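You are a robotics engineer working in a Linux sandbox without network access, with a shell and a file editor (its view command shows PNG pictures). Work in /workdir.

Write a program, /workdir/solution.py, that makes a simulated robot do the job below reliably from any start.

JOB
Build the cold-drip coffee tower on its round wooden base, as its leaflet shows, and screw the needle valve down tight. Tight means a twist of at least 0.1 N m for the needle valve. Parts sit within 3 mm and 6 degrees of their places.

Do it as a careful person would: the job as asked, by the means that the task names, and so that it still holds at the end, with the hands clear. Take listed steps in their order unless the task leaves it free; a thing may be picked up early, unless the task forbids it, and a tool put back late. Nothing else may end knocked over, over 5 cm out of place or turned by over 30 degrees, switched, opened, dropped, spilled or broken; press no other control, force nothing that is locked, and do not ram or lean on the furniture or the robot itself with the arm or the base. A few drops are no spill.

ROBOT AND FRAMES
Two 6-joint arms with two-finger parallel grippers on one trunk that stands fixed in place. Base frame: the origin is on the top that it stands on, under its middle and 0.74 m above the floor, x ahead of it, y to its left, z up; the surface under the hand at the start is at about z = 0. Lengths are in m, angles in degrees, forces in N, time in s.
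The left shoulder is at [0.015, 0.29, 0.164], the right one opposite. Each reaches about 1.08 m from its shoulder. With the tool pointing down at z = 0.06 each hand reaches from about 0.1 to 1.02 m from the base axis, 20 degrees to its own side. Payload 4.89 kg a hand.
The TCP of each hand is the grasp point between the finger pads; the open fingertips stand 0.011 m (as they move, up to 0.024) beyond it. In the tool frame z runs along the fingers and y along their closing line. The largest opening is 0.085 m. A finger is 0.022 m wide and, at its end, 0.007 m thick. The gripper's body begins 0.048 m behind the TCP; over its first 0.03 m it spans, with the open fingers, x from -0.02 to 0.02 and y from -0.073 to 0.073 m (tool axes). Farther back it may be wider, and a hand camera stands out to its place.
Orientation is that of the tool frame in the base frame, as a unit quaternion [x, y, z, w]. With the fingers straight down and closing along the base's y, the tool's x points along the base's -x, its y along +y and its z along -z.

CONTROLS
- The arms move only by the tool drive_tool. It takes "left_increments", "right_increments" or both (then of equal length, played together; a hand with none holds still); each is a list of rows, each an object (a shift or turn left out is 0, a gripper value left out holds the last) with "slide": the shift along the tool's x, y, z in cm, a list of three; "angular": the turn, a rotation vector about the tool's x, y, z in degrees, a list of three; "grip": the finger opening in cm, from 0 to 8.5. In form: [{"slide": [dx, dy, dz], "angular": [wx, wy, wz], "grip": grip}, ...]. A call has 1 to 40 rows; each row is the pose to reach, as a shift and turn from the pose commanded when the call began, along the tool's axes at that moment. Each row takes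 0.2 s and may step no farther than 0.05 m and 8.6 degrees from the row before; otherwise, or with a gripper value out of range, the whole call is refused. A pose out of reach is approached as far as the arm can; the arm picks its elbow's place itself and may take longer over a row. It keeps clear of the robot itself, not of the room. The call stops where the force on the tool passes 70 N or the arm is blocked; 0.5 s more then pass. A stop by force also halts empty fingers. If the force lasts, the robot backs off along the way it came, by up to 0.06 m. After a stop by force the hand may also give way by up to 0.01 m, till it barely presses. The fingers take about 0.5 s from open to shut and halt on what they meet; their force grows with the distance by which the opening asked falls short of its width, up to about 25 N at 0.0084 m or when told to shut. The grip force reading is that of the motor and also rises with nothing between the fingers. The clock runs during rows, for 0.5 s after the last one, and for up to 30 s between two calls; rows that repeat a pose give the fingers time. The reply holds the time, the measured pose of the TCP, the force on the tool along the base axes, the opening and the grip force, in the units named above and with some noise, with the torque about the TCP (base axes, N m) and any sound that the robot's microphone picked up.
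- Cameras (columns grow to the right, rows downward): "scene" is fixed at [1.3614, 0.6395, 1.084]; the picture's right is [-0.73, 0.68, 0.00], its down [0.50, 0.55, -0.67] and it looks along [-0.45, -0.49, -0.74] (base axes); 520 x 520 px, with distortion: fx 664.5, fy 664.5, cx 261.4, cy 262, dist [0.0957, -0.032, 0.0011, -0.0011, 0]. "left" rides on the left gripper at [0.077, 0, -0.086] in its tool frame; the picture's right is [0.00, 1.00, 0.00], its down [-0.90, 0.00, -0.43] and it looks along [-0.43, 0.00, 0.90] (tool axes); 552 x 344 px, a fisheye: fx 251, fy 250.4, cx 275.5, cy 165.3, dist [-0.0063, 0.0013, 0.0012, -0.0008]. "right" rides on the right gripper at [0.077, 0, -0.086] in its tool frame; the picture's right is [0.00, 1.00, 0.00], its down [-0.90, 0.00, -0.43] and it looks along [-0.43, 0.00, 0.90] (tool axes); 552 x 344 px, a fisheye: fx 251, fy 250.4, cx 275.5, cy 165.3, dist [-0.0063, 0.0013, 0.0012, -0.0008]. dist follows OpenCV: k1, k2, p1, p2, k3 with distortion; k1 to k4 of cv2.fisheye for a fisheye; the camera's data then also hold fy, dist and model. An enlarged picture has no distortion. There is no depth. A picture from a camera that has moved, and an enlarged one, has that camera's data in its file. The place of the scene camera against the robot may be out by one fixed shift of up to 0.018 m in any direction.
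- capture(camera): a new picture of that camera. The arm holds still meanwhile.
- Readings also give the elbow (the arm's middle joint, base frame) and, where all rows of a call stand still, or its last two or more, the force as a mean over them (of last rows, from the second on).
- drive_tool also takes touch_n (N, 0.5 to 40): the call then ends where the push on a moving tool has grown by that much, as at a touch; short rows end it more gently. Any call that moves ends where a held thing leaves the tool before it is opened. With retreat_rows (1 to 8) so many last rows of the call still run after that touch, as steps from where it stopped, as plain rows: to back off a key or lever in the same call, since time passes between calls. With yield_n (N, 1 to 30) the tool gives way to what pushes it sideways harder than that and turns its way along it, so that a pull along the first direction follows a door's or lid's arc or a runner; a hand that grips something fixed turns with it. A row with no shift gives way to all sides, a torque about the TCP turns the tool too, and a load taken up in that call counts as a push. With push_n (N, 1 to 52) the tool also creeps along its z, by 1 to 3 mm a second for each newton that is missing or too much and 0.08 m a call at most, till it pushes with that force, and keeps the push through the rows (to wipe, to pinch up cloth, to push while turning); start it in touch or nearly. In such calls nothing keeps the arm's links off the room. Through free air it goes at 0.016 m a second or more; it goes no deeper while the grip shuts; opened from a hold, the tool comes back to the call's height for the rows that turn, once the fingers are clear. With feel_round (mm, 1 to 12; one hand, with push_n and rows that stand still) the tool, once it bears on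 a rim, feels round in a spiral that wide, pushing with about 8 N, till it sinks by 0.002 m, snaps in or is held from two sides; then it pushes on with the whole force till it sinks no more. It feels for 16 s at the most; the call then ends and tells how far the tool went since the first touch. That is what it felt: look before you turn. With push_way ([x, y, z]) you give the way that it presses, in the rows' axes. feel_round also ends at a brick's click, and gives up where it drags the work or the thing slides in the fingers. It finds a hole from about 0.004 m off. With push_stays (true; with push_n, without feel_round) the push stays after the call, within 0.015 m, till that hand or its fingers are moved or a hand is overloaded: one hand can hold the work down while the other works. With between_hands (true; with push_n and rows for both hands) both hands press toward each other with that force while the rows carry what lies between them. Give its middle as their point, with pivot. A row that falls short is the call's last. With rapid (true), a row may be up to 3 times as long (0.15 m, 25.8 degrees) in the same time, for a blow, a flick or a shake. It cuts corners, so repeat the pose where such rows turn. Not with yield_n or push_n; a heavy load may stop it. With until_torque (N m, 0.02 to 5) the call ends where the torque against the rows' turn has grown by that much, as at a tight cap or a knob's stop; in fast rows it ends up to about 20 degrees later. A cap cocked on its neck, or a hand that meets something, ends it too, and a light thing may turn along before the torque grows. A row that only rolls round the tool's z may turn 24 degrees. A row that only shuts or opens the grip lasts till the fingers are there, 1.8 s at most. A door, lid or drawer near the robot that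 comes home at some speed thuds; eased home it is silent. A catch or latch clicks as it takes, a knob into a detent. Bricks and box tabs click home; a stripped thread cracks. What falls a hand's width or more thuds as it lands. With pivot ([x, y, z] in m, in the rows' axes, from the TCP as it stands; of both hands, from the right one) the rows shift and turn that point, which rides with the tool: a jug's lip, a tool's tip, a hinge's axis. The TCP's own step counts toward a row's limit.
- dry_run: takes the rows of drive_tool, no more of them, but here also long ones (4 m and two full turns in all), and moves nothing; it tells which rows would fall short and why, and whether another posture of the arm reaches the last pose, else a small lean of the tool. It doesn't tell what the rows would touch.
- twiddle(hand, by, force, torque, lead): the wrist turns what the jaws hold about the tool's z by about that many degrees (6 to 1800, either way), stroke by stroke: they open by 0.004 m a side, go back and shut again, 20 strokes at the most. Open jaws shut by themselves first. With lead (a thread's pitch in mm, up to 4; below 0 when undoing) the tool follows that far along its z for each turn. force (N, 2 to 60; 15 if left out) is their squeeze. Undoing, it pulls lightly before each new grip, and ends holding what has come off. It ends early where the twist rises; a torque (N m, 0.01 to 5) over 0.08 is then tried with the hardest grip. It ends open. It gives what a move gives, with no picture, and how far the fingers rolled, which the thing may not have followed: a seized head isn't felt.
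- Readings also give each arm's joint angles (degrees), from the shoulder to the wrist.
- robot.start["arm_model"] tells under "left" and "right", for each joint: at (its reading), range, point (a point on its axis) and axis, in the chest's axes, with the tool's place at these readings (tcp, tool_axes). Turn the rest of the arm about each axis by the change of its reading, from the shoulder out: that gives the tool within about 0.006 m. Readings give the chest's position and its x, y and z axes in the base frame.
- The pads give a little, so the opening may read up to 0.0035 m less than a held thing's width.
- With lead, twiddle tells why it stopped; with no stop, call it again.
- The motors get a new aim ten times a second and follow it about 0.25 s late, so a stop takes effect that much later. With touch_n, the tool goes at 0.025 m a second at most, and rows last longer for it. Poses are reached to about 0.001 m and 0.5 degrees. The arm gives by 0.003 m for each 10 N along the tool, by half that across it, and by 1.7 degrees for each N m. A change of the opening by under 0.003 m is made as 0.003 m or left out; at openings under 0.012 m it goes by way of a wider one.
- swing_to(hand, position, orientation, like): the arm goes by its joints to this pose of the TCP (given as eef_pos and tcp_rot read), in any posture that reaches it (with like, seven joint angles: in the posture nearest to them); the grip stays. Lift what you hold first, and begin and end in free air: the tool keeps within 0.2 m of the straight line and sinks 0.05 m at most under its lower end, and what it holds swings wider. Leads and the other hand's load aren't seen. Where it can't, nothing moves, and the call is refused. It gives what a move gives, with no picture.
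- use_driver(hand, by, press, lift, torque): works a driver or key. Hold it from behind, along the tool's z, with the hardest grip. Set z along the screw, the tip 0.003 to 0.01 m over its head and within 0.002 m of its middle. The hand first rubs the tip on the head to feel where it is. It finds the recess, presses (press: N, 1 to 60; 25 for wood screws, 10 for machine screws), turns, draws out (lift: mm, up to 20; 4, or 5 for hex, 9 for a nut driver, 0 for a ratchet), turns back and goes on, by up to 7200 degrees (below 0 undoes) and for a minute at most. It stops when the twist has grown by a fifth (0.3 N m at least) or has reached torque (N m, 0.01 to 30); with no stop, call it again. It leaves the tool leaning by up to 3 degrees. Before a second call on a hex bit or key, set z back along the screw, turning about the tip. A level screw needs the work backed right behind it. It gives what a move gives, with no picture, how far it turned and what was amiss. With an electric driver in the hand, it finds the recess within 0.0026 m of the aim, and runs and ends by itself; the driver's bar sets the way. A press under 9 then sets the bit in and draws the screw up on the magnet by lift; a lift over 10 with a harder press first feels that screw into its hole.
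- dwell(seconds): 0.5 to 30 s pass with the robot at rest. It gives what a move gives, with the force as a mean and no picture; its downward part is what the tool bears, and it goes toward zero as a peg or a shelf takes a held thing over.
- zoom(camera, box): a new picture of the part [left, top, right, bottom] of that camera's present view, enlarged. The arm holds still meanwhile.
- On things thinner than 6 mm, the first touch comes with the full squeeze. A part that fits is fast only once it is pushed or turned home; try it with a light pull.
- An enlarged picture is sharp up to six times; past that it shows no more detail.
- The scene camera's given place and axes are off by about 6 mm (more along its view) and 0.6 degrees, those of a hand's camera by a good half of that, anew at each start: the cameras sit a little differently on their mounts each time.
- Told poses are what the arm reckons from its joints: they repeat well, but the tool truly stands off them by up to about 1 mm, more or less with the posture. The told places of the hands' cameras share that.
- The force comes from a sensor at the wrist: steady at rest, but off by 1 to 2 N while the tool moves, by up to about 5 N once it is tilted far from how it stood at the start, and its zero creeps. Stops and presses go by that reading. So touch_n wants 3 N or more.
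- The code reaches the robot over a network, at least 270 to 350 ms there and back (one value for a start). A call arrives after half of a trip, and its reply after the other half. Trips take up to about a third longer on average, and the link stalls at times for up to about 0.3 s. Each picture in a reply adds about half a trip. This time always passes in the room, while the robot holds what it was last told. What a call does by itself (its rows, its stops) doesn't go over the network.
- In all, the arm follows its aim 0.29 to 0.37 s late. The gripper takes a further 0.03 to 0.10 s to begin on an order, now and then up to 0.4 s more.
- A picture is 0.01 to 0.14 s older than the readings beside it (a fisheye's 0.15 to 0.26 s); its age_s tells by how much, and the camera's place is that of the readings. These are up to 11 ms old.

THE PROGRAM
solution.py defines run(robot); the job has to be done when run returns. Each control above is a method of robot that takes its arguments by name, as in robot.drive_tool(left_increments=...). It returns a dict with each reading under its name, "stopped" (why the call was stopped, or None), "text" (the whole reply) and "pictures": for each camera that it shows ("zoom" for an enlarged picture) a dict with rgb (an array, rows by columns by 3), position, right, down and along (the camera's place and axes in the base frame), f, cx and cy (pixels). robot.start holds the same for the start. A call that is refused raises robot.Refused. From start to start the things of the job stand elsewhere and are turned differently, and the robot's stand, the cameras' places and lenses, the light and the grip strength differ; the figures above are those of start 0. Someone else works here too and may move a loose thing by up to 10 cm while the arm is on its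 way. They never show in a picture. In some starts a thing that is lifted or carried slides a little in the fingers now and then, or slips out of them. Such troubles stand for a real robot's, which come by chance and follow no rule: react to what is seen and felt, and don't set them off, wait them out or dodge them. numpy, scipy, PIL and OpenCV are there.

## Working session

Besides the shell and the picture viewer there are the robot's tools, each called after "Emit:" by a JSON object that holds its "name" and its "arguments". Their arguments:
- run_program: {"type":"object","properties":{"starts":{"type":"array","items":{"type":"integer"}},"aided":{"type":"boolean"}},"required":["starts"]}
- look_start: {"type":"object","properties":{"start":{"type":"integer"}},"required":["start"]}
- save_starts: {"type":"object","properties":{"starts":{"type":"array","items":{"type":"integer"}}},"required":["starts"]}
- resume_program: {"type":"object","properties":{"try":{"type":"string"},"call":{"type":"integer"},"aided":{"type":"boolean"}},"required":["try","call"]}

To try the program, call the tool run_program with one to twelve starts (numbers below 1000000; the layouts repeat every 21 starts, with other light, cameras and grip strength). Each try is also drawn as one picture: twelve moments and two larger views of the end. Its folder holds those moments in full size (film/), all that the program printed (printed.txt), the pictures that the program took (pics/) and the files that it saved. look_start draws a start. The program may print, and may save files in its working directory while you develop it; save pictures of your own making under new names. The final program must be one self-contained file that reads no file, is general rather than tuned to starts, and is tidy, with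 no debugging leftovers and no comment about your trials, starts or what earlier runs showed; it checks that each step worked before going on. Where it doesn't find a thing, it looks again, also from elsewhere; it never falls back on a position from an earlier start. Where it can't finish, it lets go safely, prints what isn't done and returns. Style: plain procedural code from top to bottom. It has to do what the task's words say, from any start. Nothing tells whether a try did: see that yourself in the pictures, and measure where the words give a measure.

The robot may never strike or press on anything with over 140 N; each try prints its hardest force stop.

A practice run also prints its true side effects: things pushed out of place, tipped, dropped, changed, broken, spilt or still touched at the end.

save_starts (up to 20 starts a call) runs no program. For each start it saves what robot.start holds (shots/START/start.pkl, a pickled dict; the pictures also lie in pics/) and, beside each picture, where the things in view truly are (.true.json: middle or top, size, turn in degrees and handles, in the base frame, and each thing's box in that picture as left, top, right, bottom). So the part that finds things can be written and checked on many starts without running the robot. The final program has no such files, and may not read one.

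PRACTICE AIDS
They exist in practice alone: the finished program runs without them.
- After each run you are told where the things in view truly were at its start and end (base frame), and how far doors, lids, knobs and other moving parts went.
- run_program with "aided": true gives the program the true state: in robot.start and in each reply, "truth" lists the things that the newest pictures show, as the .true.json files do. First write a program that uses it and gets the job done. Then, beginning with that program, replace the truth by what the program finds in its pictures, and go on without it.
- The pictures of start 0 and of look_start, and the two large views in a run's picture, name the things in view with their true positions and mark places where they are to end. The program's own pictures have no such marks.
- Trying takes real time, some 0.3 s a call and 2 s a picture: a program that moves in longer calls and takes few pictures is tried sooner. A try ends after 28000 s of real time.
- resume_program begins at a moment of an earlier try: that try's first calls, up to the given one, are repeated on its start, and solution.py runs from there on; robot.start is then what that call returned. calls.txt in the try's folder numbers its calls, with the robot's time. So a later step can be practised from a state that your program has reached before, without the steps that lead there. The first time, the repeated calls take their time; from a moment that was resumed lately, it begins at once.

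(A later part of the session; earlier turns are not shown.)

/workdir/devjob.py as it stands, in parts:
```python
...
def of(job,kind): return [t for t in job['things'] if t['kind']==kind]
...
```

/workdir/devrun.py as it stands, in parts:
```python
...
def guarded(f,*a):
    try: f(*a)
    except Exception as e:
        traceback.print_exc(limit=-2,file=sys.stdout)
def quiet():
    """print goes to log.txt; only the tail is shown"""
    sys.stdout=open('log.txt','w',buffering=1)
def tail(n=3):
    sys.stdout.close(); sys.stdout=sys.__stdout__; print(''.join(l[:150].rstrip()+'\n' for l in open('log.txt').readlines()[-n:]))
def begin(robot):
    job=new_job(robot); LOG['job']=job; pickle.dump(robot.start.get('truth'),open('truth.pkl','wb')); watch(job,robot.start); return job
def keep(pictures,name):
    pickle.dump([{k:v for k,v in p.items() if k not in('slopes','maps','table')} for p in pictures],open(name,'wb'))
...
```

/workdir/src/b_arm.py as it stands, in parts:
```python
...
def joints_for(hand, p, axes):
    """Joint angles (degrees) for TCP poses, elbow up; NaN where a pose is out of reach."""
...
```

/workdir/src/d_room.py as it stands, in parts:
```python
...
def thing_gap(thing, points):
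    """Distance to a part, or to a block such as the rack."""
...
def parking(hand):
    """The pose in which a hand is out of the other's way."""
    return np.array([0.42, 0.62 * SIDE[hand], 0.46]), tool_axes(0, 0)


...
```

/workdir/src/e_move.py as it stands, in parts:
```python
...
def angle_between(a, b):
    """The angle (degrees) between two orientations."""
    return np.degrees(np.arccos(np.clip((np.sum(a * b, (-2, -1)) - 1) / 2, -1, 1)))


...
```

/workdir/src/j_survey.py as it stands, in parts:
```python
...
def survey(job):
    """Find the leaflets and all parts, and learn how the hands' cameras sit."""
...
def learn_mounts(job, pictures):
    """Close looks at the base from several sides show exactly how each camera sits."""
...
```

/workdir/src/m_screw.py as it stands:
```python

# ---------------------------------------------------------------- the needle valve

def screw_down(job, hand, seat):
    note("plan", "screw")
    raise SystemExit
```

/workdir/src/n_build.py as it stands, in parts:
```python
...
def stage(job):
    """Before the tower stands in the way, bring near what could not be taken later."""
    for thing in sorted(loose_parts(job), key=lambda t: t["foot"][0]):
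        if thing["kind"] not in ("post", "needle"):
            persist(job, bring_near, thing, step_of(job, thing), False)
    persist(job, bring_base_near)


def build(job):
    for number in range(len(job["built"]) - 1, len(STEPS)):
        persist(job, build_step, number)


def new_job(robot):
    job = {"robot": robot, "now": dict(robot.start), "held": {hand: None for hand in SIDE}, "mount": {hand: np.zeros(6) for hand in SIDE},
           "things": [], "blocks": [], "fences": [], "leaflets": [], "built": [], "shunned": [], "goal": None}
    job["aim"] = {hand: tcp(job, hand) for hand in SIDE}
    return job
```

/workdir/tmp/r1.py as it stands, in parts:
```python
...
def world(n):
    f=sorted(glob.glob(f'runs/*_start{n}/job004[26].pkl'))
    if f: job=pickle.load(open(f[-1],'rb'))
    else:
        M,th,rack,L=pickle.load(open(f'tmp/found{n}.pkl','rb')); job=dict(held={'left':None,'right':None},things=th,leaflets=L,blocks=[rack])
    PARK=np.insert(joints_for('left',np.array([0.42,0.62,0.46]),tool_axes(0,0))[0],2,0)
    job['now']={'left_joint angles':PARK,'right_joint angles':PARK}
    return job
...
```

```bash
cd /workdir; cat src/l_stage.py; cat tmp/r1.py; cat tmp/p1.py; cat devvis.py; cat py
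```

```text
# ---------------------------------------------------------------- bringing parts within reach

GOOD = 0.3
WAYS = np.array([turned(angle)[:, 0] for angle in range(0, 360, 15)])
# How the needle's tip pulls a part: the tip's height, the height at which it touches, how far behind the part's axis
# it stands there, and the longest pull (mm); then how far it may slant (degrees).
HOOKS = {"lid": (12.5, 15, 0, 80, 24), "funnel": (8.5, 11, 0, 80, 36), "vessel": (19, 19, -13, 80, 0), "chamber": (6, 6, -13, 80, 0),
         "ring": (6, 19, -15, 80, 36), "sieve": (11.5, 21, 13, 30, 36), "filter": (1.5, 4, 25, 30, 36), "finial": (6, 17, 17, 20, 24),
         "carafe": (3, 10, 43, 40, 12), "base": (13, 19, 0, 40, 12)}


def loose_parts(job, kind=None):
    return [t for t in job["things"] if kind in (None, t["kind"]) and not any(t is b for b in job["built"])]


def imagine(job, number):
    """The room as it will be when a step's turn has come, and that step's seat."""
    seats, done = seats_of(job["built"][0]), len(job["built"]) - 1
    left = loose_parts(job)
    for seat in seats[done:number]:
        if seat["kind"] != seats[number]["kind"]:
            del left[[t["kind"] for t in left].index(seat["kind"])]
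    return {**job, "things": job["built"] + seats[done:number] + left}, seats[number]


def step_of(job, thing):
    """The step that a loose part is likely to serve."""
    steps = [number for number, step in enumerate(STEPS) if step[0] == thing["kind"] and number >= len(job["built"]) - 1]
    return steps[[t is thing for t in loose_parts(job, thing["kind"])].index(True)]


def spread(thing):
    """The radius that a resting part takes up on the table."""
    return max(RADIUS[thing["kind"]], lies(thing) * HEIGHT[thing["kind"]] / 2)


def room_at(job, thing, places):
    """The gap that a part would have to all else with its middle over these places of the table."""
    gaps = [leaflet_gap(leaflet, places + 0.01 * UP) for leaflet in job["leaflets"]]
    for other in others_than(job, thing) + job["fences"]:
        if not is_held(job, other):
            gaps.append(thing_gap(other, places + 0.01 * UP) if "block" in other else
                        np.linalg.norm((places - middle_of(other))[..., :2], axis=-1) - spread(other))
    return np.min(gaps, 0) - spread(thing)


def resting_seats(job, thing, away_from=None):
    """Free poses on the table for a part, those that are near and roomy first."""
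    kind, places = thing["kind"], grid_over([[0.66, -0.6], [0.93, 0.76]], 0.01).reshape(-1, 3)
    room = room_at(job, thing, places)
    if away_from is not None:
        room = np.minimum(room, np.linalg.norm((places - away_from["foot"])[:, :2], axis=1) - 0.13)
    scores = np.where(room > 0.015, 0.3 + 6 * np.minimum(room, 0.06) - abs(places[:, 0] - 0.77), 0)
    ways = [(0.0, np.eye(3))] * (kind not in ("post", "needle"))
    if lies(thing):
        ways += [(LYING[kind][0], lying_axes(kind, heading)) for heading in (180, 120, 240)]
    return [as_seat(kind, {"foot": places[k] + [0, 0, height] - axes[:, 2] * [1, 1, 0] * HEIGHT[kind] / 2, "axes": axes})
            for k in peaks(places, scores, 0.05, 24) for height, axes in ways]


def relocate(job, thing, number, away_from=None):
    """Put a part down where it can be taken for its step; tells whether there was a way to do so."""
    if plan_grasp(job, thing)["merit"] <= 0:
        return False
    world, seat = imagine(job, number)
    direct = seat_merits(world, thing, seat)
    by_standing = {hand: np.maximum(direct[hand], GOOD * (abs(LEANS[:, None]) <= 45)) for hand in SIDE}
    best = {"merit": 0.0}
    for rest in resting_seats(job, thing, away_from):
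        later = plan_grasp(world, thing, by_standing if lies(rest) and thing["kind"] not in ("post", "needle") else direct, rest)["merit"]
        if later > best["merit"]:
            plan = plan_grasp(job, thing, seat_merits(job, thing, rest))
            if min(later, 10 * plan["merit"]) > best["merit"]:
                best = {"merit": min(later, 10 * plan["merit"]), "plan": plan, "rest": rest}
            if best["merit"] > 0.85 * min(max(m.max() for m in direct.values()), 0.75):
                break
    if best["merit"] <= 0:
        return False
    note("plan", "relocate", thing["kind"], best["merit"], best["rest"]["foot"] * 1000, best["rest"]["axes"][:, 2])
    take(job, thing, best["plan"])
    set_down(job, best["plan"]["hand"], best["rest"])
    return True


def slide_field(job, thing):
    """Places round a part, and how far it would have to slide from each to where it can be taken with ease."""
    grid = middle_of(thing) * [1, 1, 0] + grid_over([[-0.2, -0.2], [0.105, 0.205]], 0.01)
    free = (room_at(job, thing, grid) > min(0.004, room_at(job, thing, grid[20, 20]) - 0.001)) & (grid[..., 0] < grid[20, 20, 0] + 0.015)
    few = np.flatnonzero((LEANS % 15 == 0) & (LEANS >= -45 - 60 * lies(thing)) & (LEANS <= 105 * lies(thing)) & (DEPTHS == 0))
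    places, axes = poses_round(thing, [g[few] for g in grasps_for(thing["kind"])], spins(thing)[::1 if lies(thing) else 2])
    places = places + (grid[free] - grid[20, 20])[:, None, None]
    axes, good = np.broadcast_to(axes, places.shape + (3,)), np.zeros(free.shape, bool)
    for hand in SIDE:
        good[free] |= ease(job, hand, places, axes, GRIPS[thing["kind"]][0] * MM + max(GAPS), [0 * UP], [thing]).max((1, 2)) > 0.5
    field = np.where(ndimage.binary_erosion(good), 0.0, 9.0)
    for _ in range(30):
        field = np.where(free, ndimage.grey_erosion(field, structure=-0.01 * np.hypot(*np.mgrid[-2:3, -2:3]), mode="constant", cval=9), 9)
    return grid, field


def useful_pulls(job, thing, grid, field):
    """The straight pulls (way, length, worth) that bring a part nearer to where it can be taken, best first."""
    start, pulls = middle_of(thing) * [1, 1, 0], []
    lengths = np.arange(0, 0.0201 if lies(thing) else HOOKS[thing["kind"]][3] * MM + 1e-4, 0.005)
    for way in WAYS:
        path = start + lengths[:, None] * way
        cells = ((path - grid[0, 0])[:, :2] / 0.01).T
        known = ndimage.map_coordinates(np.float64(field < 1), cells, order=1)
        left = ndimage.map_coordinates(field * (field < 1), cells, order=1) / np.maximum(known, 1e-9) + 9 * (known < 0.01)
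        room = room_at(job, thing, path)
        gain = np.where(np.minimum.accumulate(room) > min(0.003, room[0] - 0.0005), left[0] - left, 0)
        best = (gain - 0.3 * lengths).argmax()
        if left[0] < 1 and best > 0:
            pulls.append((way, lengths[best], gain[best] - 0.3 * lengths[best]))
    return sorted(pulls, key=lambda pull: -pull[2])[:8]


def hook_poses(thing, way, headings, slants):
    """Poses of the needle that hook a part to pull it this way, and how far over them it is clear of the part."""
    kind, point = thing["kind"], middle_of(thing) * [1, 1, 0]
    if lies(thing):
        along = abs(way @ thing["axes"][:, 2])
        tip, touch, behind = 0.002, 0.009, along * HEIGHT[kind] / 2 + np.sqrt(1 - along**2) * RADIUS[kind] + 0.007
    else:
        tip, touch, behind = np.array(HOOKS[kind][:3]) * MM
    if kind == "base":
        point = point + max(HOLES @ thing["axes"].T, key=lambda hole: hole @ way)
    axes = Rotation.from_euler("ZY", np.c_[headings, -slants], degrees=True).as_matrix()
    feet = point - behind * way + touch * UP - axes[:, :, 2] * (touch - tip) / axes[:, 2, 2:]
    return feet, axes, (2 * RADIUS[kind] if lies(thing) else HEIGHT[kind]) + 0.012 - tip


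def hook_merits(job, hand, thing, way, length, grasps):
    """By grasp of the needle: how well a hand can pull a part so, and the needle's best heading and slant for it."""
    most, needle = 12 if lies(thing) else HOOKS[thing["kind"]][4], loose_parts(job, "needle")[0]
    headings, slants = (a.ravel() for a in np.meshgrid(np.arange(0, 360, 10.0), np.arange(-most, most + 1, 12.0)))
    feet, axes, rise = hook_poses(thing, way, headings, slants)
    shaft = feet[:, None] + axes[:, None, :, 2] * np.linspace(0.003, 0.08, 20)[:, None]
    others = [t for t in others_than(job, thing) if t is not needle]
    clear = np.min([balls_gap(others, shaft + share * length * way, 0.005) for share in (0, 0.5, 1)], 0) > 0
    if lies(thing) or HOOKS[thing["kind"]][2]:
        clear &= np.min([thing_gap(thing, shaft + share * rise * UP).min(1) for share in np.linspace(0, 1, 9)], 0) > 0.004
    places = feet + np.einsum("nij,gj->gni", axes, np.reshape(grasps[0], (-1, 3)))
    shifts = [0 * UP, length * way, rise * UP, max(length, 0.03) * way + rise * UP]
    merits = ease(job, hand, places, axes @ np.reshape(grasps[1], (-1, 1, 3, 3)), 0.022, shifts, [needle]) * clear * (1 - 0.005 * abs(slants))
    return merits.max(1), headings[merits.argmax(1)], slants[merits.argmax(1)]


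def take_needle(job, thing, pulls):
    """Take the needle in the grasp that serves these pulls best; gives the hand, or None if none serves."""
    needle, grasps = loose_parts(job, "needle")[0], grasps_for("needle")
    useful = np.flatnonzero((abs(LEANS) <= 50) & (DEPTHS == 0))
    after = {hand: np.zeros((len(LEANS), 1)) for hand in SIDE}
    for hand in SIDE:
        for way, length, worth in pulls:
            merits = hook_merits(job, hand, thing, way, length, [g[useful] for g in grasps])[0]
            after[hand][useful, 0] = np.maximum(after[hand][useful, 0], merits * worth / pulls[0][2])
    plan = plan_grasp(job, needle, after)
    if plan["merit"] <= 0:
        return None
    take(job, needle, plan)
    return plan["hand"]


def pull(job, hand, thing, pulls):
    """Make the best of these pulls with the held needle; tells whether any was within reach."""
    needle = job["held"][hand]
    options = [(hook_merits(job, hand, thing, way, length, grasp_of(needle)), way, length, worth) for way, length, worth in pulls]
    (merit, heading, slant), way, length, _ = max(options, key=lambda o: min(o[0][0][0], 0.6) * o[3])
    note("plan", "pull", thing["kind"], hand, merit, heading, slant, way[:2] * length * 1000)
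    if merit[0] <= 0:
        return False

    def tool_pose():
        (foot,), (axes,), rise = hook_poses(thing, way, heading, slant)
        return foot + axes @ grasp_of(needle)[0], axes @ grasp_of(needle)[1], rise * UP

    p, axes, rise = tool_pose()
    travel(job, hand, p + rise + 0.03 * way, axes)
    if not (check_hold(job, hand) and sight(job, hand, thing)):
        return True
    p, axes, rise = tool_pose()
    slide(job, hand, p + rise, axes, rest=1)
    if not slide(job, hand, p, step=0.004, touch_n=4)["stopped"] or tcp(job, hand)[0][2] < p[2] + 0.002:
        slack = 0.003 if lies(thing) or HOOKS[thing["kind"]][2] else 0.001
        slide(job, hand, job["aim"][hand][0] + (length + slack) * way, step=0.003, touch_n=6)
        thing["foot"] = thing["foot"] + max((tcp(job, hand)[0] - p) @ way - slack, 0) * way
        slide(job, hand, job["aim"][hand][0] - 0.6 * slack * way)
    slide(job, hand, job["aim"][hand][0] + rise, step=0.006)
    sight(job, hand, thing)
    return True


def drag(job, thing, next_pulls):
    """Slide a part over the table with the needle's tip for as long as there are pulls to make; tells whether it has moved."""
    start, pulls = thing["foot"].copy(), next_pulls()
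    hand = take_needle(job, thing, pulls) if pulls else None
    if hand is None:
        return False
    for _ in range(14):
        if not pulls or not pull(job, hand, thing, pulls):
            break
        pulls = next_pulls()
    set_down(job, hand, job["held"][hand]["home"])
    return np.linalg.norm(thing["foot"] - start) > 0.004


def clear_round(job, thing):
    """Move the nearest part that can be taken away from this one; tells whether there was one."""
    near = [(np.linalg.norm(t["foot"] - thing["foot"]) - spread(t), t) for t in loose_parts(job) if t is not thing and t["foot"][2] < 0.002]
    return any(relocate(job, t, step_of(job, t), thing) for distance, t in sorted(near, key=lambda n: n[0]) if distance < 0.11)


def bring_near(job, thing, number, with_seat):
    """Carry or slide a part till it can be taken when its step has come (and, if asked, be set in its seat)."""
    for _ in range(6):
        world, seat = imagine(job, number)
        after = seat_merits(world, thing, seat) if with_seat else None
        if plan_grasp(world, thing, after)["merit"] >= min(GOOD, 0.6 * max(m.max() for m in after.values()) if after else 1):
            return
        if plan_grasp(job, thing)["merit"] >= 0.12 and relocate(job, thing, number):
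            continue
        if thing["kind"] != "needle" and thing["foot"][2] < 0.002 + lies(thing):
            grid, field = slide_field(job, thing)
            if drag(job, thing, lambda: useful_pulls(job, thing, grid, field)):
                continue
        if not (relocate(job, thing, number) or clear_round(job, thing)):
            return


def bring_base_near(job):
    """Where a seat is out of reach, slide the base a little way toward the arms."""
    base, start = job["built"][0], job.setdefault("base was", job["built"][0]["foot"].copy())

    def next_pulls():
        left = 0.044 - np.linalg.norm(base["foot"] - start)
        worlds = [imagine(job, number) for number in (2, 13, 17)]
        if left < 0.006 or all(max(m.max() for m in seat_merits(world, None, seat).values()) > GOOD for world, seat in worlds):
            return []
        pulls = [(way, min(left, 0.02), -way[0]) for way in WAYS if way[0] < -0.7]
        return sorted((p for p in pulls if room_at(job, base, base["foot"] + p[0] * p[1]) > 0.002), key=lambda p: -p[2])

    drag(job, base, next_pulls)
from devvis import *
import sys,glob
def world(n):
    f=sorted(glob.glob(f'runs/*_start{n}/job004[26].pkl'))
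    if f: job=pickle.load(open(f[-1],'rb'))
    else:
        M,th,rack,L=pickle.load(open(f'tmp/found{n}.pkl','rb')); job=dict(held={'left':None,'right':None},things=th,leaflets=L,blocks=[rack])
    PARK=np.insert(joints_for('left',np.array([0.42,0.62,0.46]),tool_axes(0,0))[0],2,0)
    job['now']={'left_joint angles':PARK,'right_joint angles':PARK}
    return job
if __name__=='__main__':
  for n in map(int,sys.argv[1:]):
    job=world(n); print(n,[ (l['foot'][:2].round(3).tolist()) for l in job['leaflets']]); th=job['things']; job['things']=[]; job['blocks']=[]
    H,L=[a.ravel() for a in np.meshgrid(np.arange(0,360,10.),np.arange(-70,71,5.))]; A=tool_axes(H,L)
    for z in (0.015,0.05,0.10,0.13):
        row=[]
        for y in np.arange(-0.5,0.71,0.1):
            lo,hi=0.7,1.2
            while hi-lo>0.004:
                x=(lo+hi)/2; P=np.array([x,y,z])-A[:,:,2]*0.02
                ok=any((ease(job,h,P,A,0.03,(0,))>0).any() for h in SIDE)
                lo,hi=(x,hi) if ok else (lo,x)
            row.append(lo)
        print(z,' '.join(f'{v:.3f}' for v in row))
from r1 import *
def hook_ok(job,t):
    needle=of(job,'needle')[0]; best=0
    off={'lid':(0,4),'funnel':(0,3),'vessel':(-16,19),'chamber':(-16,6),'sieve':(12,10),'filter':(24,1),'finial':(15,2),'ring':(-19,3),'carafe':(42,3)}[t['kind']]
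    pose=dict(kind='needle',foot=t['foot']*[1,1,0]+[off[0]*MM,0,off[1]*MM],axes=np.eye(3))
    rise=HEIGHT[t['kind']]+0.008-off[1]*MM
    for h in SIDE:
        P,A=poses_round(pose,grasps_for('needle'),np.arange(0,360,10.))
        m=ease(job,h,P,A,0.022,[0*UP,rise*UP],[needle]).max(1)
        k=taking_merits(job,h,needle,needle,0.014).max(1)
        best=max(best,np.minimum(m,k).max())
    return best
if __name__=='__main__':
  for n in map(int,sys.argv[1:]):
    job=world(n); now=world(n); base=of(job,'base')[0]; t0=time.time(); out=[]; left=list(job['things'])
    for seat in seats_of(base):
        c=[t for t in left if t['kind']==seat['kind']]; A=seat_merits(job,c[0],seat); P=[(plan_grasp(job,t,A),t) for t in c[:3]]
        pl,t=max(P,key=lambda x:x[0]['merit']); sm=max(a.max() for a in A.values())
        if pl['merit']<0.25:
            t0_=now['things'][[i for i,x in enumerate(job['things']) if x is t][0]]
            g=plan_grasp(now,t0_)['merit']
            out.append(f"{seat['kind']}{'L'*int(lies(t))}@{t['foot'][0]:.2f},{t['foot'][1]:.2f} m{pl['merit']:.2f} now{g:.2f}"+(f" seat{sm:.2f}" if sm<0.7 else '')+(f" hook{hook_ok(now,t0_):.2f}" if g<0.15 and t['kind']!='post' else '')+';')
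        left=[x for x in left if x is not t]; t.update(foot=seat['foot'],axes=seat['axes'])
    print(n,base['foot'][:2].round(2),round(time.time()-t0),' '.join(out),flush=True)
from devjob import *
def mont(ims,cols,out='/workdir/tmp/m.png',s=1.0):
    ims=[cv2.resize(i,None,fx=s,fy=s,interpolation=cv2.INTER_AREA) if s!=1 else i for i in ims]
    H=max(i.shape[0] for i in ims); W=max(i.shape[1] for i in ims); cols=min(cols,len(ims))
    rows=-(-len(ims)//cols); M=np.zeros((rows*H,cols*W,3),np.uint8)
    for k,i in enumerate(ims): M[k//cols*H:k//cols*H+i.shape[0],k%cols*W:k%cols*W+i.shape[1]]=i
    cv2.imwrite(out,M[:,:,::-1])
def dataset(n,run='009',tags=('survey','calib')):
    P=pickle.load(open(f'/workdir/runs/{run}_start{n}/pics.pkl','rb')); out=[]
    for c in P:
        if c['tag'] not in tags: continue
        h=c['camera']; hand=h if h in SIDE else None
        p=develop(c,hand,tcp(c,h) if hand else None,c['now'][h+'_grip_width'] if hand else None); p['tag']=c['tag']; p['raw']=c['rgb']; out.append(p)
    return out,truth_things(pickle.load(open(f'/workdir/runs/{run}_start{n}/truth.pkl','rb')))
def overlay(p,things,others=(),k=1,crop=None,label=True):
    im=np.ascontiguousarray(p.get('raw',p['rgb']).astype(np.uint8)); im=cv2.resize(im,None,fx=k,fy=k,interpolation=cv2.INTER_CUBIC) if k!=1 else im.copy()
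    for t in things:
        own,uv,n,_=seen_edges(p,t,[o for o in others if np.linalg.norm(o['foot']-t['foot'])>0.008])
        if not len(uv): continue
        s,_=edge_strengths(p,uv,n,1)
        for (u,v),g in zip((uv+0.5)*k-0.5,s.max(1)): cv2.circle(im,(int(u*16),int(v*16)),14,(0,255,0) if g>0.4 else (255,0,255),-1,cv2.LINE_AA,4)
        if label: cv2.putText(im,f"{t['kind'][:4]} {t.get('agree',0):.2f}",tuple(((uv.min(0))*k).astype(int)+[0,0]),0,0.5,(255,0,0),1,cv2.LINE_AA)
    if crop is not None:
        u,v=(pixels(p,crop[0])*k).astype(int); r=int(crop[1]); im=np.pad(im,((r,r),(r,r),(0,0)))[max(v,0):max(v,0)+2*r,max(u,0):max(u,0)+2*r]
    return im
def thaw(p):
    p['slopes']=[np.int16(cv2.Sobel(np.float32(p['rgb']),-1,*w)*8) for w in((1,0),(0,1))]; p['rgb']=np.uint8(p['rgb']); return p
def data2(n,run='010'):
    P=[thaw(p) for p in pickle.load(open(f'/workdir/runs/{run}_start{n}/pics.pkl','rb'))]; TR=pickle.load(open(f'/workdir/runs/{run}_start{n}/truth.pkl','rb'))
    return P,truth_things(TR)
#!/bin/bash
cd /workdir; export OMP_NUM_THREADS=1 OPENBLAS_NUM_THREADS=1; PYTHONPATH=/workdir:$PYTHONPATH exec python3 "$@"
```

View /workdir/start0/pics/000_scene.png

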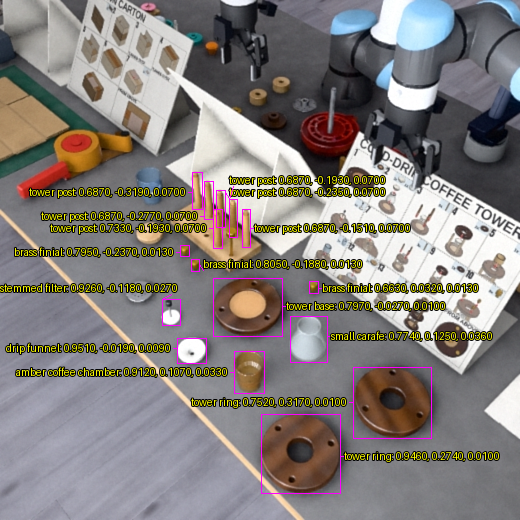

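```bash
cd /workdir; ls runs tmp; ls runs/020_start0 | head -80
```

```text
runs:
002_start1
003_start1
004_start0
005_start6
006_start2
007_start0
008_start0
009_start0
009_start1
009_start11
009_start13
009_start18
009_start19
009_start5
009_start9
010_start0
010_start1
010_start11
010_start14
010_start19
010_start3
010_start5
010_start9
011_start5
012_start5
013_start2
013_start4
013_start6
013_start7
013_start8
013_start9
014_start2
015_start2
016_start2
017_start10
017_start12
017_start13
017_start15
017_start16
017_start17
017_start18
018_start10
018_start12
018_start13
018_start15
018_start16
018_start17
018_start18
018_start2
018_start7
019_start10
019_start17
019_start18
019_start2
020_start0
020_start5

tmp:
__pycache__
a.png
a.txt
b.png
b.txt
cands.pkl
e1.py
e2.py
e3.py
e4.py
e5.py
e6.py
e7.py
f1.py
found0.pkl
found1.pkl
found11.pkl
found14.pkl
found19.pkl
found3.pkl
found5.pkl
found9.pkl
h1.py
hough.pkl
i_plan_old.txt
m.png
m0.png
m1.png
m1.py
m2.py
mounts.pkl
o1.py
o1.txt
o2.py
o2.txt
p1.py
prof
r1.py
r2.py
r3.py
s1.py
t1.py
t2.py
t3.py
t4.py
t5.py
t6.py
t7.py
t8.py
v1.py
v2.py
v3.py
v4.py
v5.py
v6.py
v7.py
v8.py
v9.py
w1.py
calls.txt
film
film.png
fit001.pkl
fit002.pkl
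fit003.pkl
fit004.pkl
fit005.pkl
fit006.pkl
fit007.pkl
fit008.pkl
fit009.pkl
fit010.pkl
fit011.pkl
fit012.pkl
fit013.pkl
fit014.pkl
fit015.pkl
fit016.pkl
fit017.pkl
fit018.pkl
fit019.pkl
fit020.pkl
fit021.pkl
fit022.pkl
fit023.pkl
fit024.pkl
fit025.pkl
fit026.pkl
fit027.pkl
fit028.pkl
fit029.pkl
fit030.pkl
fit031.pkl
fit032.pkl
fit033.pkl
job0046.pkl
job0059.pkl
job0074.pkl
job0089.pkl
job0104.pkl
job0119.pkl
job0143.pkl
log.txt
low.pkl
ov001.jpg
ov002.jpg
ov003.jpg
ov004.jpg
ov005.jpg
ov006.jpg
ov007.jpg
ov008.jpg
ov009.jpg
ov010.jpg
ov011.jpg
ov012.jpg
ov013.jpg
ov014.jpg
ov015.jpg
ov016.jpg
ov017.jpg
ov018.jpg
ov019.jpg
ov020.jpg
ov021.jpg
ov022.jpg
ov023.jpg
ov024.jpg
ov025.jpg
ov026.jpg
ov027.jpg
ov028.jpg
ov029.jpg
ov030.jpg
ov031.jpg
ov032.jpg
ov033.jpg
pics
printed.txt
```

```bash
cd /workdir; cat > tmp/k1.py <<'EOF'
"""offline: kinematic fake robot, believed world = truth"""
from r1 import *
import devjob, traceback
G=devjob.__dict__
class Fake:
    class Refused(Exception): pass
    def __init__(s):
        s.pose={h:parking(h) for h in SIDE}; s.w={h:0.085 for h in SIDE}; s.n=0; s.t=0; s.job=None; s.start=s.read()
    def read(s):
        r=dict(stopped=None,text='',time=s.t)
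        for h,(p,R) in s.pose.items():
            r[h+'_eef_pos']=p; r[h+'_tcp_rot']=Rotation.from_matrix(R).as_quat(); r[h+'_grip_width']=s.w[h]; r[h+'_joint angles']=np.insert(joints_for(h,p,R)[0],2,0)
            r[h+'_contact_force']=np.zeros(3); r[h+'_moment']=np.zeros(3)
        return r
    def drive_tool(s,**a):
        h='left' if 'left_increments' in a else 'right'; p0,R0=s.pose[h]; s.n+=1; last=(p0,R0); text=''
        for row in a[h+'_increments']:
            p=p0+R0@np.array(row['slide'])/100; R=R0@Rotation.from_rotvec(row['angular'],degrees=True).as_matrix()
            if np.linalg.norm(p-last[0])>0.05 or angle_between(R,last[1])>8.6: raise s.Refused('step')
            if np.isnan(joints_for(h,p,R)).any(): text='out of reach'; print('   !! out of reach'); break
            last=(p,R); s.t+=0.2
            if 'grip' in row:
                s.w[h]=row['grip']/100
                if row['grip']==0:
                    t=min(s.job['things'],key=lambda t:thing_gap(t,p[None])[0]); s.w[h]=GRIPS[s.taking][0]*MM
        s.pose[h]=last; s.t+=1
        return {**s.read(),'text':text}
def fake_inspect(job,hand,thing,freedom,target=None,wider=()):
    job['robot'].n+=1
    return {**thing,'foot':thing['foot'].copy(),'there':True,'agree':1,'in_view':1}
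_take=G['take']
def take(job,thing,plan):
    job['robot'].taking=thing['kind']; _take(job,thing,plan)
def note(tag,*w):
    if tag in('look','hold','seat','done','short'): return
    if tag=='plan' and w[0]=='take':
        if V or w[2]['merit']<0.25: print(f"   take {w[1]} {w[2]['hand']} m={w[2]['merit']:.2f} lean {w[2]['lean']}")
        return
    print('  ',tag,*[np.round(x,2) if isinstance(x,(float,np.ndarray)) else x for x in w])
G.update(inspect=fake_inspect,take=take,note=note,screw_down=lambda *a:None)
def full(n):
    W=world(n); rb=Fake(); job=new_job(rb); rb.job=job
    for k in('things','leaflets','blocks'): job[k]=W[k]
    job['things']=[{k:v for k,v in t.items() if k in('kind','foot','axes','holes')} for t in job['things']]
    y=job['blocks'][0]['foot'][1]; ys=[t['foot'][1] for t in job['things']]
    job['fences']=[{"foot":np.array([0.9,e+s*0.3,0]),"axes":np.eye(3),"block":(0.6,0.6,0.2)} for s,e in((-1,min(y-0.36,min(ys)-0.1)),(1,max(y+0.72,max(ys)+0.1)))]
    job['built']=of(job,'base'); return job
V=0
if __name__=='__main__':
    for n in map(int,sys.argv[1:]):
        job=full(n); t0=time.time(); print('L',n,'base',job['built'][0]['foot'][:2].round(3),flush=True)
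        try:
            stage(job); print('   staged',round(time.time()-t0),'s',flush=True); build(job)
        except Exception: traceback.print_exc(limit=-3,file=sys.stdout)
        print('   built',len(job['built'])-1,'calls',job['robot'].n,'t',round(job['robot'].t),'cpu',round(time.time()-t0),flush=True)
EOF
timeout 550 ./py tmp/k1.py 0 > tmp/a.txt 2>&1 & timeout 550 ./py tmp/k1.py 5 > tmp/b.txt 2>&1; wait; cat tmp/a.txt tmp/b.txt
```

```text
L 0 base [ 0.797 -0.026]
   plan pull funnel right [0.94] [190.] [-12.] [-56.57  56.57]
   plan pull funnel right [0.94] [200.] [-12.] [-34.64  20.  ]
   plan pull funnel right [0.94] [200.] [-12.] [1.29 4.83]
   staged 9 s
   built 19 calls 349 t 601 cpu 34
L 5 base [ 0.827 -0.012]
   plan pull sieve left [0.88] [120.] [-24.] [-21.21  21.21]
   plan pull sieve left [0.94] [120.] [-12.] [-17.32  10.  ]
   staged 8 s
   built 19 calls 341 t 599 cpu 30
```

```bash
cd /workdir; timeout 570 ./py tmp/k1.py 1 2 3 4 6 7 8 9 10 > tmp/a.txt 2>&1 & timeout 570 ./py tmp/k1.py 11 12 13 14 15 16 17 18 19 > tmp/b.txt 2>&1; wait; cat tmp/a.txt tmp/b.txt
```

```text
L 1 base [0.864 0.205]
   plan pull finial left [1.] [60.] [0.] [  5.18 -19.32]
   plan pull finial left [1.] [90.] [0.] [  5.18 -19.32]
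   plan pull finial left [0.94] [80.] [-12.] [ -0. -20.]
   plan pull finial left [0.94] [80.] [-12.] [ -0. -20.]
   plan pull finial left [0.94] [90.] [-12.] [-10.   -17.32]
   plan pull finial left [0.73] [90.] [-12.] [ -0. -20.]
   plan pull finial left [0.8] [90.] [-12.] [-2.5  -4.33]
   plan relocate finial 0.9 [740. 270.   0.] [0. 0. 1.]
   plan pull sieve left [0.31] [330.] [36.] [-7.76 28.98]
   plan pull sieve left [0.57] [130.] [-36.] [-15.    25.98]
   plan pull sieve left [0.88] [170.] [-24.] [-21.21  21.21]
   plan pull sieve left [0.88] [120.] [-24.] [-15.    25.98]
   plan relocate sieve 0.93 [920. 620.   0.] [0. 0. 1.]
   plan pull vessel left [0.49] [230.] [0.] [-60.   0.]
   plan relocate vessel 0.82 [730. 200.   0.] [0. 0. 1.]
   staged 24 s
   plan pull finial right [1.] [160.] [0.] [-10.61  10.61]
   TROUBLE the finial is out of reach
   TROUBLE the finial is out of reach
   TROUBLE the finial is out of reach
   TROUBLE the finial is out of reach
   TROUBLE the finial is out of reach
   TROUBLE the finial is out of reach
   TROUBLE the finial is out of reach
   TROUBLE the finial is out of reach
Traceback (most recent call last):
  File "/workdir/src/n_build.py", line 72, in build
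    persist(job, build_step, number)
    ~~~~~~~^^^^^^^^^^^^^^^^^^^^^^^^^
  File "/workdir/src/n_build.py", line 29, in persist
    return action(job, *arguments)
  File "/workdir/src/n_build.py", line 49, in build_step
    raise Trouble(f"the {seat['kind']} is out of reach")
devjob.Trouble: the finial is out of reach
   built 14 calls 440 t 707 cpu 400
L 2 base [ 0.827 -0.034]
   plan pull sieve right [0.87] [200.] [-12.] [-21.21  21.21]
   plan pull sieve right [0.94] [190.] [-12.] [-15.    25.98]
   plan pull sieve right [0.94] [190.] [-12.] [-14.14  14.14]
   staged 9 s
   TROUBLE no clear way for the left hand
   built 19 calls 350 t 626 cpu 42
L 3 base [ 0.82 -0.01]
   plan relocate vessel 0.95 [700.  70.   0.] [0. 0. 1.]
   plan pull lid right [1.] [170.] [0.] [-50.   0.]
   staged 18 s
   built 19 calls 342 t 593 cpu 44
L 4 base [0.827 0.024]
   plan pull lid right [1.] [120.] [0.] [-38.64 -10.35]
   staged 12 s
   built 19 calls 333 t 587 cpu 35
L 6 base [ 0.8   -0.033]
   plan relocate funnel 0.68 [770. 390.   0.] [0. 0. 1.]
   take funnel left m=0.15 lean -30.0
   plan pull sieve right [0.94] [180.] [-12.] [-7.76 28.98]
   plan pull sieve right [0.94] [180.] [-12.] [-15.    25.98]
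   plan pull sieve right [0.94] [180.] [-12.] [-7.76 28.98]
   plan pull sieve right [0.94] [180.] [-12.] [-10.    17.32]
   plan relocate sieve 0.67 [920.  50.   0.] [0. 0. 1.]
   plan relocate filter 0.7 [ 770. -550.    0.] [0. 0. 1.]
   take filter right m=0.17 lean -20.0
   staged 30 s
L 11 base [0.962 0.013]
   plan pull finial right [0.94] [180.] [-12.] [-17.32 -10.  ]
   plan pull finial right [0.94] [170.] [-12.] [-17.32 -10.  ]
   plan pull finial right [0.94] [170.] [-12.] [-17.32 -10.  ]
   plan pull base left [1.] [170.] [0.] [-20.   0.]
   staged 12 s
   plan relocate sieve 0.87 [ 770. -500.    0.] [0. 0. 1.]
   plan relocate finial 0.84 [ 770. -510.    0.] [0. 0. 1.]
   built 19 calls 400 t 705 cpu 34
L 12 base [0.821 0.004]
   plan pull funnel left [0.88] [120.] [-12.] [-42.43  42.43]
   plan pull chamber right [1.] [180.] [0.] [-62.79 -16.82]
   staged 10 s
   TROUBLE no clear way for the left hand
   TROUBLE no clear way for the left hand
   TROUBLE no clear way for the left hand
   TROUBLE no clear way for the left hand
   TROUBLE no clear way for the left hand
   TROUBLE no clear way for the left hand
   TROUBLE no clear way for the left hand
   built 19 calls 458 t 797 cpu 54
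L 13 base [0.814 0.042]
   plan pull finial right [0.94] [180.] [-12.] [-17.32  10.  ]
   plan pull finial right [0.94] [180.] [-12.] [-17.32  10.  ]
   plan pull finial right [0.94] [180.] [-12.] [-14.14  14.14]
   plan relocate finial 0.9 [770. 460.   0.] [0. 0. 1.]
   plan pull finial right [0.94] [210.] [-12.] [-19.32  -5.18]
   plan pull finial right [0.94] [210.] [-12.] [-19.32  -5.18]
   plan pull finial right [0.94] [150.] [-12.] [-19.32  -5.18]
   plan pull finial right [1.] [160.] [0.] [-19.32  -5.18]
   plan pull finial right [1.] [140.] [0.] [-12.99  -7.5 ]
   staged 20 s
   built 19 calls 426 t 762 cpu 42
L 14 base [0.844 0.039]
   plan relocate sieve 0.95 [ 770. -440.    0.] [0. 0. 1.]
   plan pull funnel right [1.] [140.] [0.] [ -0. -80.]
   plan pull funnel right [1.] [110.] [0.] [-30.   -51.96]
   plan pull filter right [0.6] [40.] [36.] [-28.98  -7.76]
   plan pull filter right [0.82] [60.] [36.] [-21.65 -12.5 ]
   staged 18 s
   built 19 calls 386 t 679 cpu 41
L 15 base [0.794 0.225]
   plan relocate finial 0.62 [ 730. -300.    0.] [0. 0. 1.]
   take finial right m=0.08 lean -30.0
   plan pull lid left [0.85] [90.] [-24.] [-38.64 -10.35]
   plan relocate finial 0.8 [770. 670.   0.] [0. 0. 1.]
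   take finial left m=0.18 lean -30.0
   plan pull filter left [0.64] [330.] [36.] [-30.   0.]
   plan pull filter left [0.82] [310.] [36.] [-20.   0.]
   staged 30 s
   TROUBLE the vessel is out of reach
   TROUBLE the vessel is out of reach
   TROUBLE the vessel is out of reach
   TROUBLE the vessel is out of reach
   TROUBLE the vessel is out of reach
   TROUBLE the vessel is out of reach
   TROUBLE the vessel is out of reach
   TROUBLE the vessel is out of reach
Traceback (most recent call last):
  File "/workdir/src/n_build.py", line 72, in build
    persist(job, build_step, number)
    ~~~~~~~^^^^^^^^^^^^^^^^^^^^^^^^^
  File "/workdir/src/n_build.py", line 29, in persist
    return action(job, *arguments)
  File "/workdir/src/n_build.py", line 49, in build_step
    raise Trouble(f"the {seat['kind']} is out of reach")
devjob.Trouble: the vessel is out of reach
   built 16 calls 338 t 534 cpu 84
L 16 base [0.871 0.141]
   plan pull finial left [1.] [140.] [0.] [ 0. 20.]
   plan pull finial left [1.] [40.] [0.] [ 0. 20.]
   plan pull finial left [1.] [20.] [0.] [ 0. 10.]
   plan relocate finial 0.88 [770. 240.   0.] [0. 0. 1.]
   plan pull finial right [0.94] [140.] [-12.] [-17.32 -10.  ]
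   plan pull finial right [0.94] [130.] [-12.] [-17.32 -10.  ]
   plan pull finial right [1.] [120.] [0.] [-17.32 -10.  ]
   plan pull finial right [1.] [70.] [0.] [-10.   0.]
   plan relocate vessel 0.95 [760. 320.   0.] [0. 0. 1.]
   plan pull lid right [0.94] [140.] [-12.] [-56.57 -56.57]
   plan pull lid right [1.] [60.] [0.] [-14.49  -3.88]
   staged 39 s
   plan relocate sieve 0.87 [ 780. -350.    0.] [0. 0. 1.]
   plan relocate finial 0.8 [ 770. -370.    0.] [0. 0. 1.]
   plan relocate lid 0.09 [ 780. -350.    0.] [0. 0. 1.]
   plan relocate lid 0.09 [ 780. -350.    0.] [0. 0. 1.]
   plan relocate lid 0.09 [ 780. -350.    0.] [0. 0. 1.]
   plan relocate lid 0.09 [ 780. -350.    0.] [0. 0. 1.]
   plan relocate lid 0.09 [ 780. -350.    0.] [0. 0. 1.]
   plan relocate lid 0.09 [ 780. -350.    0.] [0. 0. 1.]
   take lid right m=0.09 lean -40.0
   built 19 calls 573 t 973 cpu 117
L 17 base [ 0.82 -0.01]
   plan pull lid right [1.] [120.] [0.] [-28.28 -28.28]
   plan pull lid right [1.] [70.] [0.] [-1.29 -4.83]
   plan relocate chamber 0.98 [790. 160.   0.] [0. 0. 1.]
   plan pull filter right [0.45] [10.] [36.] [-15.    25.98]
   plan pull filter right [0.55] [40.] [36.] [-15.    25.98]
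   plan pull filter right [0.46] [40.] [36.] [-10.61  10.61]
   staged 18 s
   built 19 calls 401 t 728 cpu 46
L 18 base [0.871 0.142]
   plan relocate finial 0.88 [770. 410.   0.] [0. 0. 1.]
   plan relocate finial 0.64 [ 770. -370.    0.] [0. 0. 1.]
   take finial right m=0.06 lean -10.0
   plan relocate filter 0.7 [860. 390.   0.] [0. 0. 1.]
   plan relocate sieve 0.8 [ 800. -280.    0.] [0. 0. 1.]
   take sieve right m=0.16 lean -15.0
   plan pull lid left [0.29] [150.] [-24.] [-69.28  40.  ]
   plan pull lid left [0.94] [90.] [-12.] [-50.   0.]
   plan relocate lid 0.64 [860. 270.   0.] [0. 0. 1.]
   plan pull funnel left [0.6] [150.] [-36.] [-69.28 -40.  ]
   plan pull funnel left [0.88] [130.] [-24.] [-69.28 -40.  ]
   plan pull funnel left [0.94] [120.] [-12.] [-34.64 -20.  ]
   staged 34 s
   built 19 calls 451 t 792 cpu 56
L 19 base [0.866 0.125]
```

```bash
cd /workdir; sed -i 's/raise SystemExit/raise KeyError("screw")/' src/m_screw.py; cat > solution.py <<'EOF'
import sys; sys.path.insert(0,'/workdir')
from devrun import *
def go(robot):
    job=begin(robot); low=survey(job); keep(low,'low.pkl'); note('plan','surveyed'); print(len(job['things']),'things',len(job['leaflets']),'leaflets')
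    learn_mounts(job,low); del low; note('plan','learnt'); stage(job); note('plan','staged'); build(job)
def run(robot):
    quiet(); guarded(go,robot); tail(1)
EOF
```

```text
(no output)
```

Emit:
{"name": "run_program", "arguments": {"starts": [0,4,5], "aided": true}}

```text
start 0: the program ran to its end; ended at 1251 s after 558 calls; force stops 0; side effects: dt valve is still touched; picture: runs/021_start0/film.png
truly, at the start (base frame, m): tower base middle [0.797, -0.027, 0.01], turned 4.0 degrees; tower post middle [0.733, -0.193, 0.07], turned 90.0 degrees; tower post middle [0.687, -0.319, 0.07], turned 90.0 degrees; tower post middle [0.687, -0.277, 0.07], turned 90.0 degrees; tower post middle [0.687, -0.235, 0.07], turned 90.0 degrees; tower post middle [0.687, -0.193, 0.07], turned 90.0 degrees; tower post middle [0.687, -0.151, 0.07], turned 90.0 degrees; brass finial middle [0.795, -0.237, 0.013], turned 68.0 degrees; brass finial middle [0.805, -0.188, 0.013], turned -91.0 degrees; brass finial middle [0.663, 0.032, 0.013], turned -67.0 degrees; tower ring middle [0.946, 0.274, 0.01], turned 180.0 degrees; tower ring middle [0.752, 0.317, 0.01], turned -111.0 degrees; small carafe middle [0.774, 0.125, 0.036], turned 106.0 degrees; drip funnel middle [0.951, -0.019, 0.009], turned -165.0 degrees; amber coffee chamber middle [0.912, 0.107, 0.033], turned -37.0 degrees; stemmed filter middle [0.926, -0.118, 0.027], turned 155.0 degrees
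truly, at the end (base frame, m): tower base middle [0.796, -0.027, 0.01], turned 4.0 degrees; tower post middle [0.751, -0.058, 0.182], turned 95.0 degrees; tower post middle [0.846, -0.051, 0.067], turned 143.0 degrees; tower post middle [0.792, 0.028, 0.068], turned 124.0 degrees; tower post middle [0.751, -0.058, 0.068], turned 94.0 degrees; tower post middle [0.846, -0.051, 0.182], turned -156.0 degrees; tower post middle [0.793, 0.027, 0.182], turned 95.0 degrees; brass finial middle [0.751, -0.058, 0.254], turned 72.0 degrees; brass finial middle [0.847, -0.052, 0.254], turned 153.0 degrees; brass finial middle [0.793, 0.027, 0.254], turned -13.0 degrees; tower ring middle [0.796, -0.027, 0.125], turned 124.0 degrees; tower ring middle [0.797, -0.028, 0.24], turned 124.0 degrees; small carafe middle [0.796, -0.028, 0.052], turned 121.0 degrees; drip funnel middle [0.795, -0.029, 0.09], turned -162.0 degrees; amber coffee chamber middle [0.798, -0.028, 0.14], turned -44.0 degrees; stemmed filter middle [0.797, -0.028, 0.138], turned -81.0 degrees
KeyError: 'screw'

start 4: the program ran to its end; ended at 2251 s after 733 calls; force stops 0; side effects: none; picture: runs/021_start4/film.png
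truly, at the start (base frame, m): tower base middle [0.827, 0.023, 0.01], turned 94.0 degrees; tower post middle [0.733, -0.143, 0.07], turned 90.0 degrees; tower post middle [0.687, -0.269, 0.07], turned 90.0 degrees; tower post middle [0.687, -0.227, 0.07], turned 90.0 degrees; tower post middle [0.687, -0.185, 0.07], turned 90.0 degrees; tower post middle [0.687, -0.143, 0.07], turned 90.0 degrees; tower post middle [0.687, -0.101, 0.07], turned 90.0 degrees; brass finial middle [0.704, -0.353, 0.013], turned -51.0 degrees; brass finial middle [0.681, 0.085, 0.013], turned -50.0 degrees; brass finial middle [0.785, -0.275, 0.013], turned 26.0 degrees; tower ring middle [0.917, 0.32, 0.01], turned -5.0 degrees; tower ring middle [0.742, 0.338, 0.01], turned 85.0 degrees; small carafe middle [0.749, 0.184, 0.036], turned 4.0 degrees; drip funnel middle [0.938, 0.178, 0.009], turned 8.0 degrees; amber coffee chamber middle [0.84, 0.175, 0.033], turned 87.0 degrees; stemmed filter middle [0.797, -0.359, 0.027], turned -52.0 degrees
truly, at the end (base frame, m): tower base middle [0.826, 0.023, 0.01], turned 94.0 degrees; tower post middle [0.732, -0.142, 0.07], turned 89.0 degrees; tower post middle [0.857, -0.022, 0.068], turned -105.0 degrees; tower post middle [0.771, 0.019, 0.068], turned 94.0 degrees; tower post middle [0.85, 0.073, 0.068], turned 92.0 degrees; tower post middle [0.686, -0.141, 0.07], turned 89.0 degrees; tower post middle [0.686, -0.099, 0.07], turned 89.0 degrees; brass finial middle [0.704, -0.353, 0.013], turned -51.0 degrees; brass finial middle [0.681, 0.085, 0.013], turned -50.0 degrees; brass finial middle [0.785, -0.275, 0.013], turned 26.0 degrees; tower ring middle [0.917, 0.32, 0.01], turned -5.0 degrees; tower ring middle [0.826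, 0.024, 0.125], turned -26.0 degrees; small carafe middle [0.826, 0.023, 0.052], turned 75.0 degrees; drip funnel middle [0.826, 0.023, 0.09], turned 3.0 degrees; amber coffee chamber middle [0.825, 0.024, 0.14], turned -159.0 degrees; stemmed filter middle [0.825, 0.024, 0.138], turned 110.0 degrees
devjob.Trouble: the filter cannot be found

start 5: the program ran to its end; ended at 974 s after 455 calls; force stops 0; side effects: dt valve is still touched; picture: runs/021_start5/film.png
truly, at the start (base frame, m): tower base middle [0.827, -0.011, 0.01], turned 88.0 degrees; tower post middle [0.733, -0.193, 0.07], turned 90.0 degrees; tower post middle [0.687, -0.319, 0.07], turned 90.0 degrees; tower post middle [0.687, -0.277, 0.07], turned 90.0 degrees; tower post middle [0.687, -0.235, 0.07], turned 90.0 degrees; tower post middle [0.687, -0.193, 0.07], turned 90.0 degrees; tower post middle [0.687, -0.151, 0.07], turned 90.0 degrees; brass finial middle [0.911, -0.318, 0.013], turned 27.0 degrees; brass finial middle [0.847, -0.307, 0.013], turned 56.0 degrees; brass finial middle [0.95, -0.344, 0.013], turned -51.0 degrees; tower ring middle [0.901, 0.35, 0.01], turned -83.0 degrees; tower ring middle [0.718, 0.3, 0.01], turned 95.0 degrees; small carafe middle [0.724, 0.138, 0.036], turned -77.0 degrees; drip funnel middle [0.851, 0.219, 0.009], turned -139.0 degrees; amber coffee chamber middle [0.837, 0.119, 0.033], turned 87.0 degrees; stemmed filter middle [0.94, -0.119, 0.027], turned -88.0 degrees
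truly, at the end (base frame, m): tower base middle [0.827, -0.011, 0.01], turned 88.0 degrees; tower post middle [0.855, 0.036, 0.182], turned 119.0 degrees; tower post middle [0.852, -0.059, 0.067], turned 149.0 degrees; tower post middle [0.772, -0.009, 0.068], turned 87.0 degrees; tower post middle [0.852, -0.059, 0.182], turned -162.0 degrees; tower post middle [0.772, -0.009, 0.182], turned 138.0 degrees; tower post middle [0.856, 0.036, 0.068], turned 128.0 degrees; brass finial middle [0.852, -0.059, 0.254], turned 17.0 degrees; brass finial middle [0.855, 0.036, 0.254], turned 172.0 degrees; brass finial middle [0.771, -0.009, 0.254], turned -41.0 degrees; tower ring middle [0.826, -0.011, 0.125], turned -152.0 degrees; tower ring middle [0.827, -0.011, 0.24], turned -32.0 degrees; small carafe middle [0.826, -0.012, 0.052], turned -9.0 degrees; drip funnel middle [0.826, -0.012, 0.09], turned -71.0 degrees; amber coffee chamber middle [0.826, -0.011, 0.14], turned 124.0 degrees; stemmed filter middle [0.827, -0.011, 0.138], turned -157.0 degrees
KeyError: 'screw'
```

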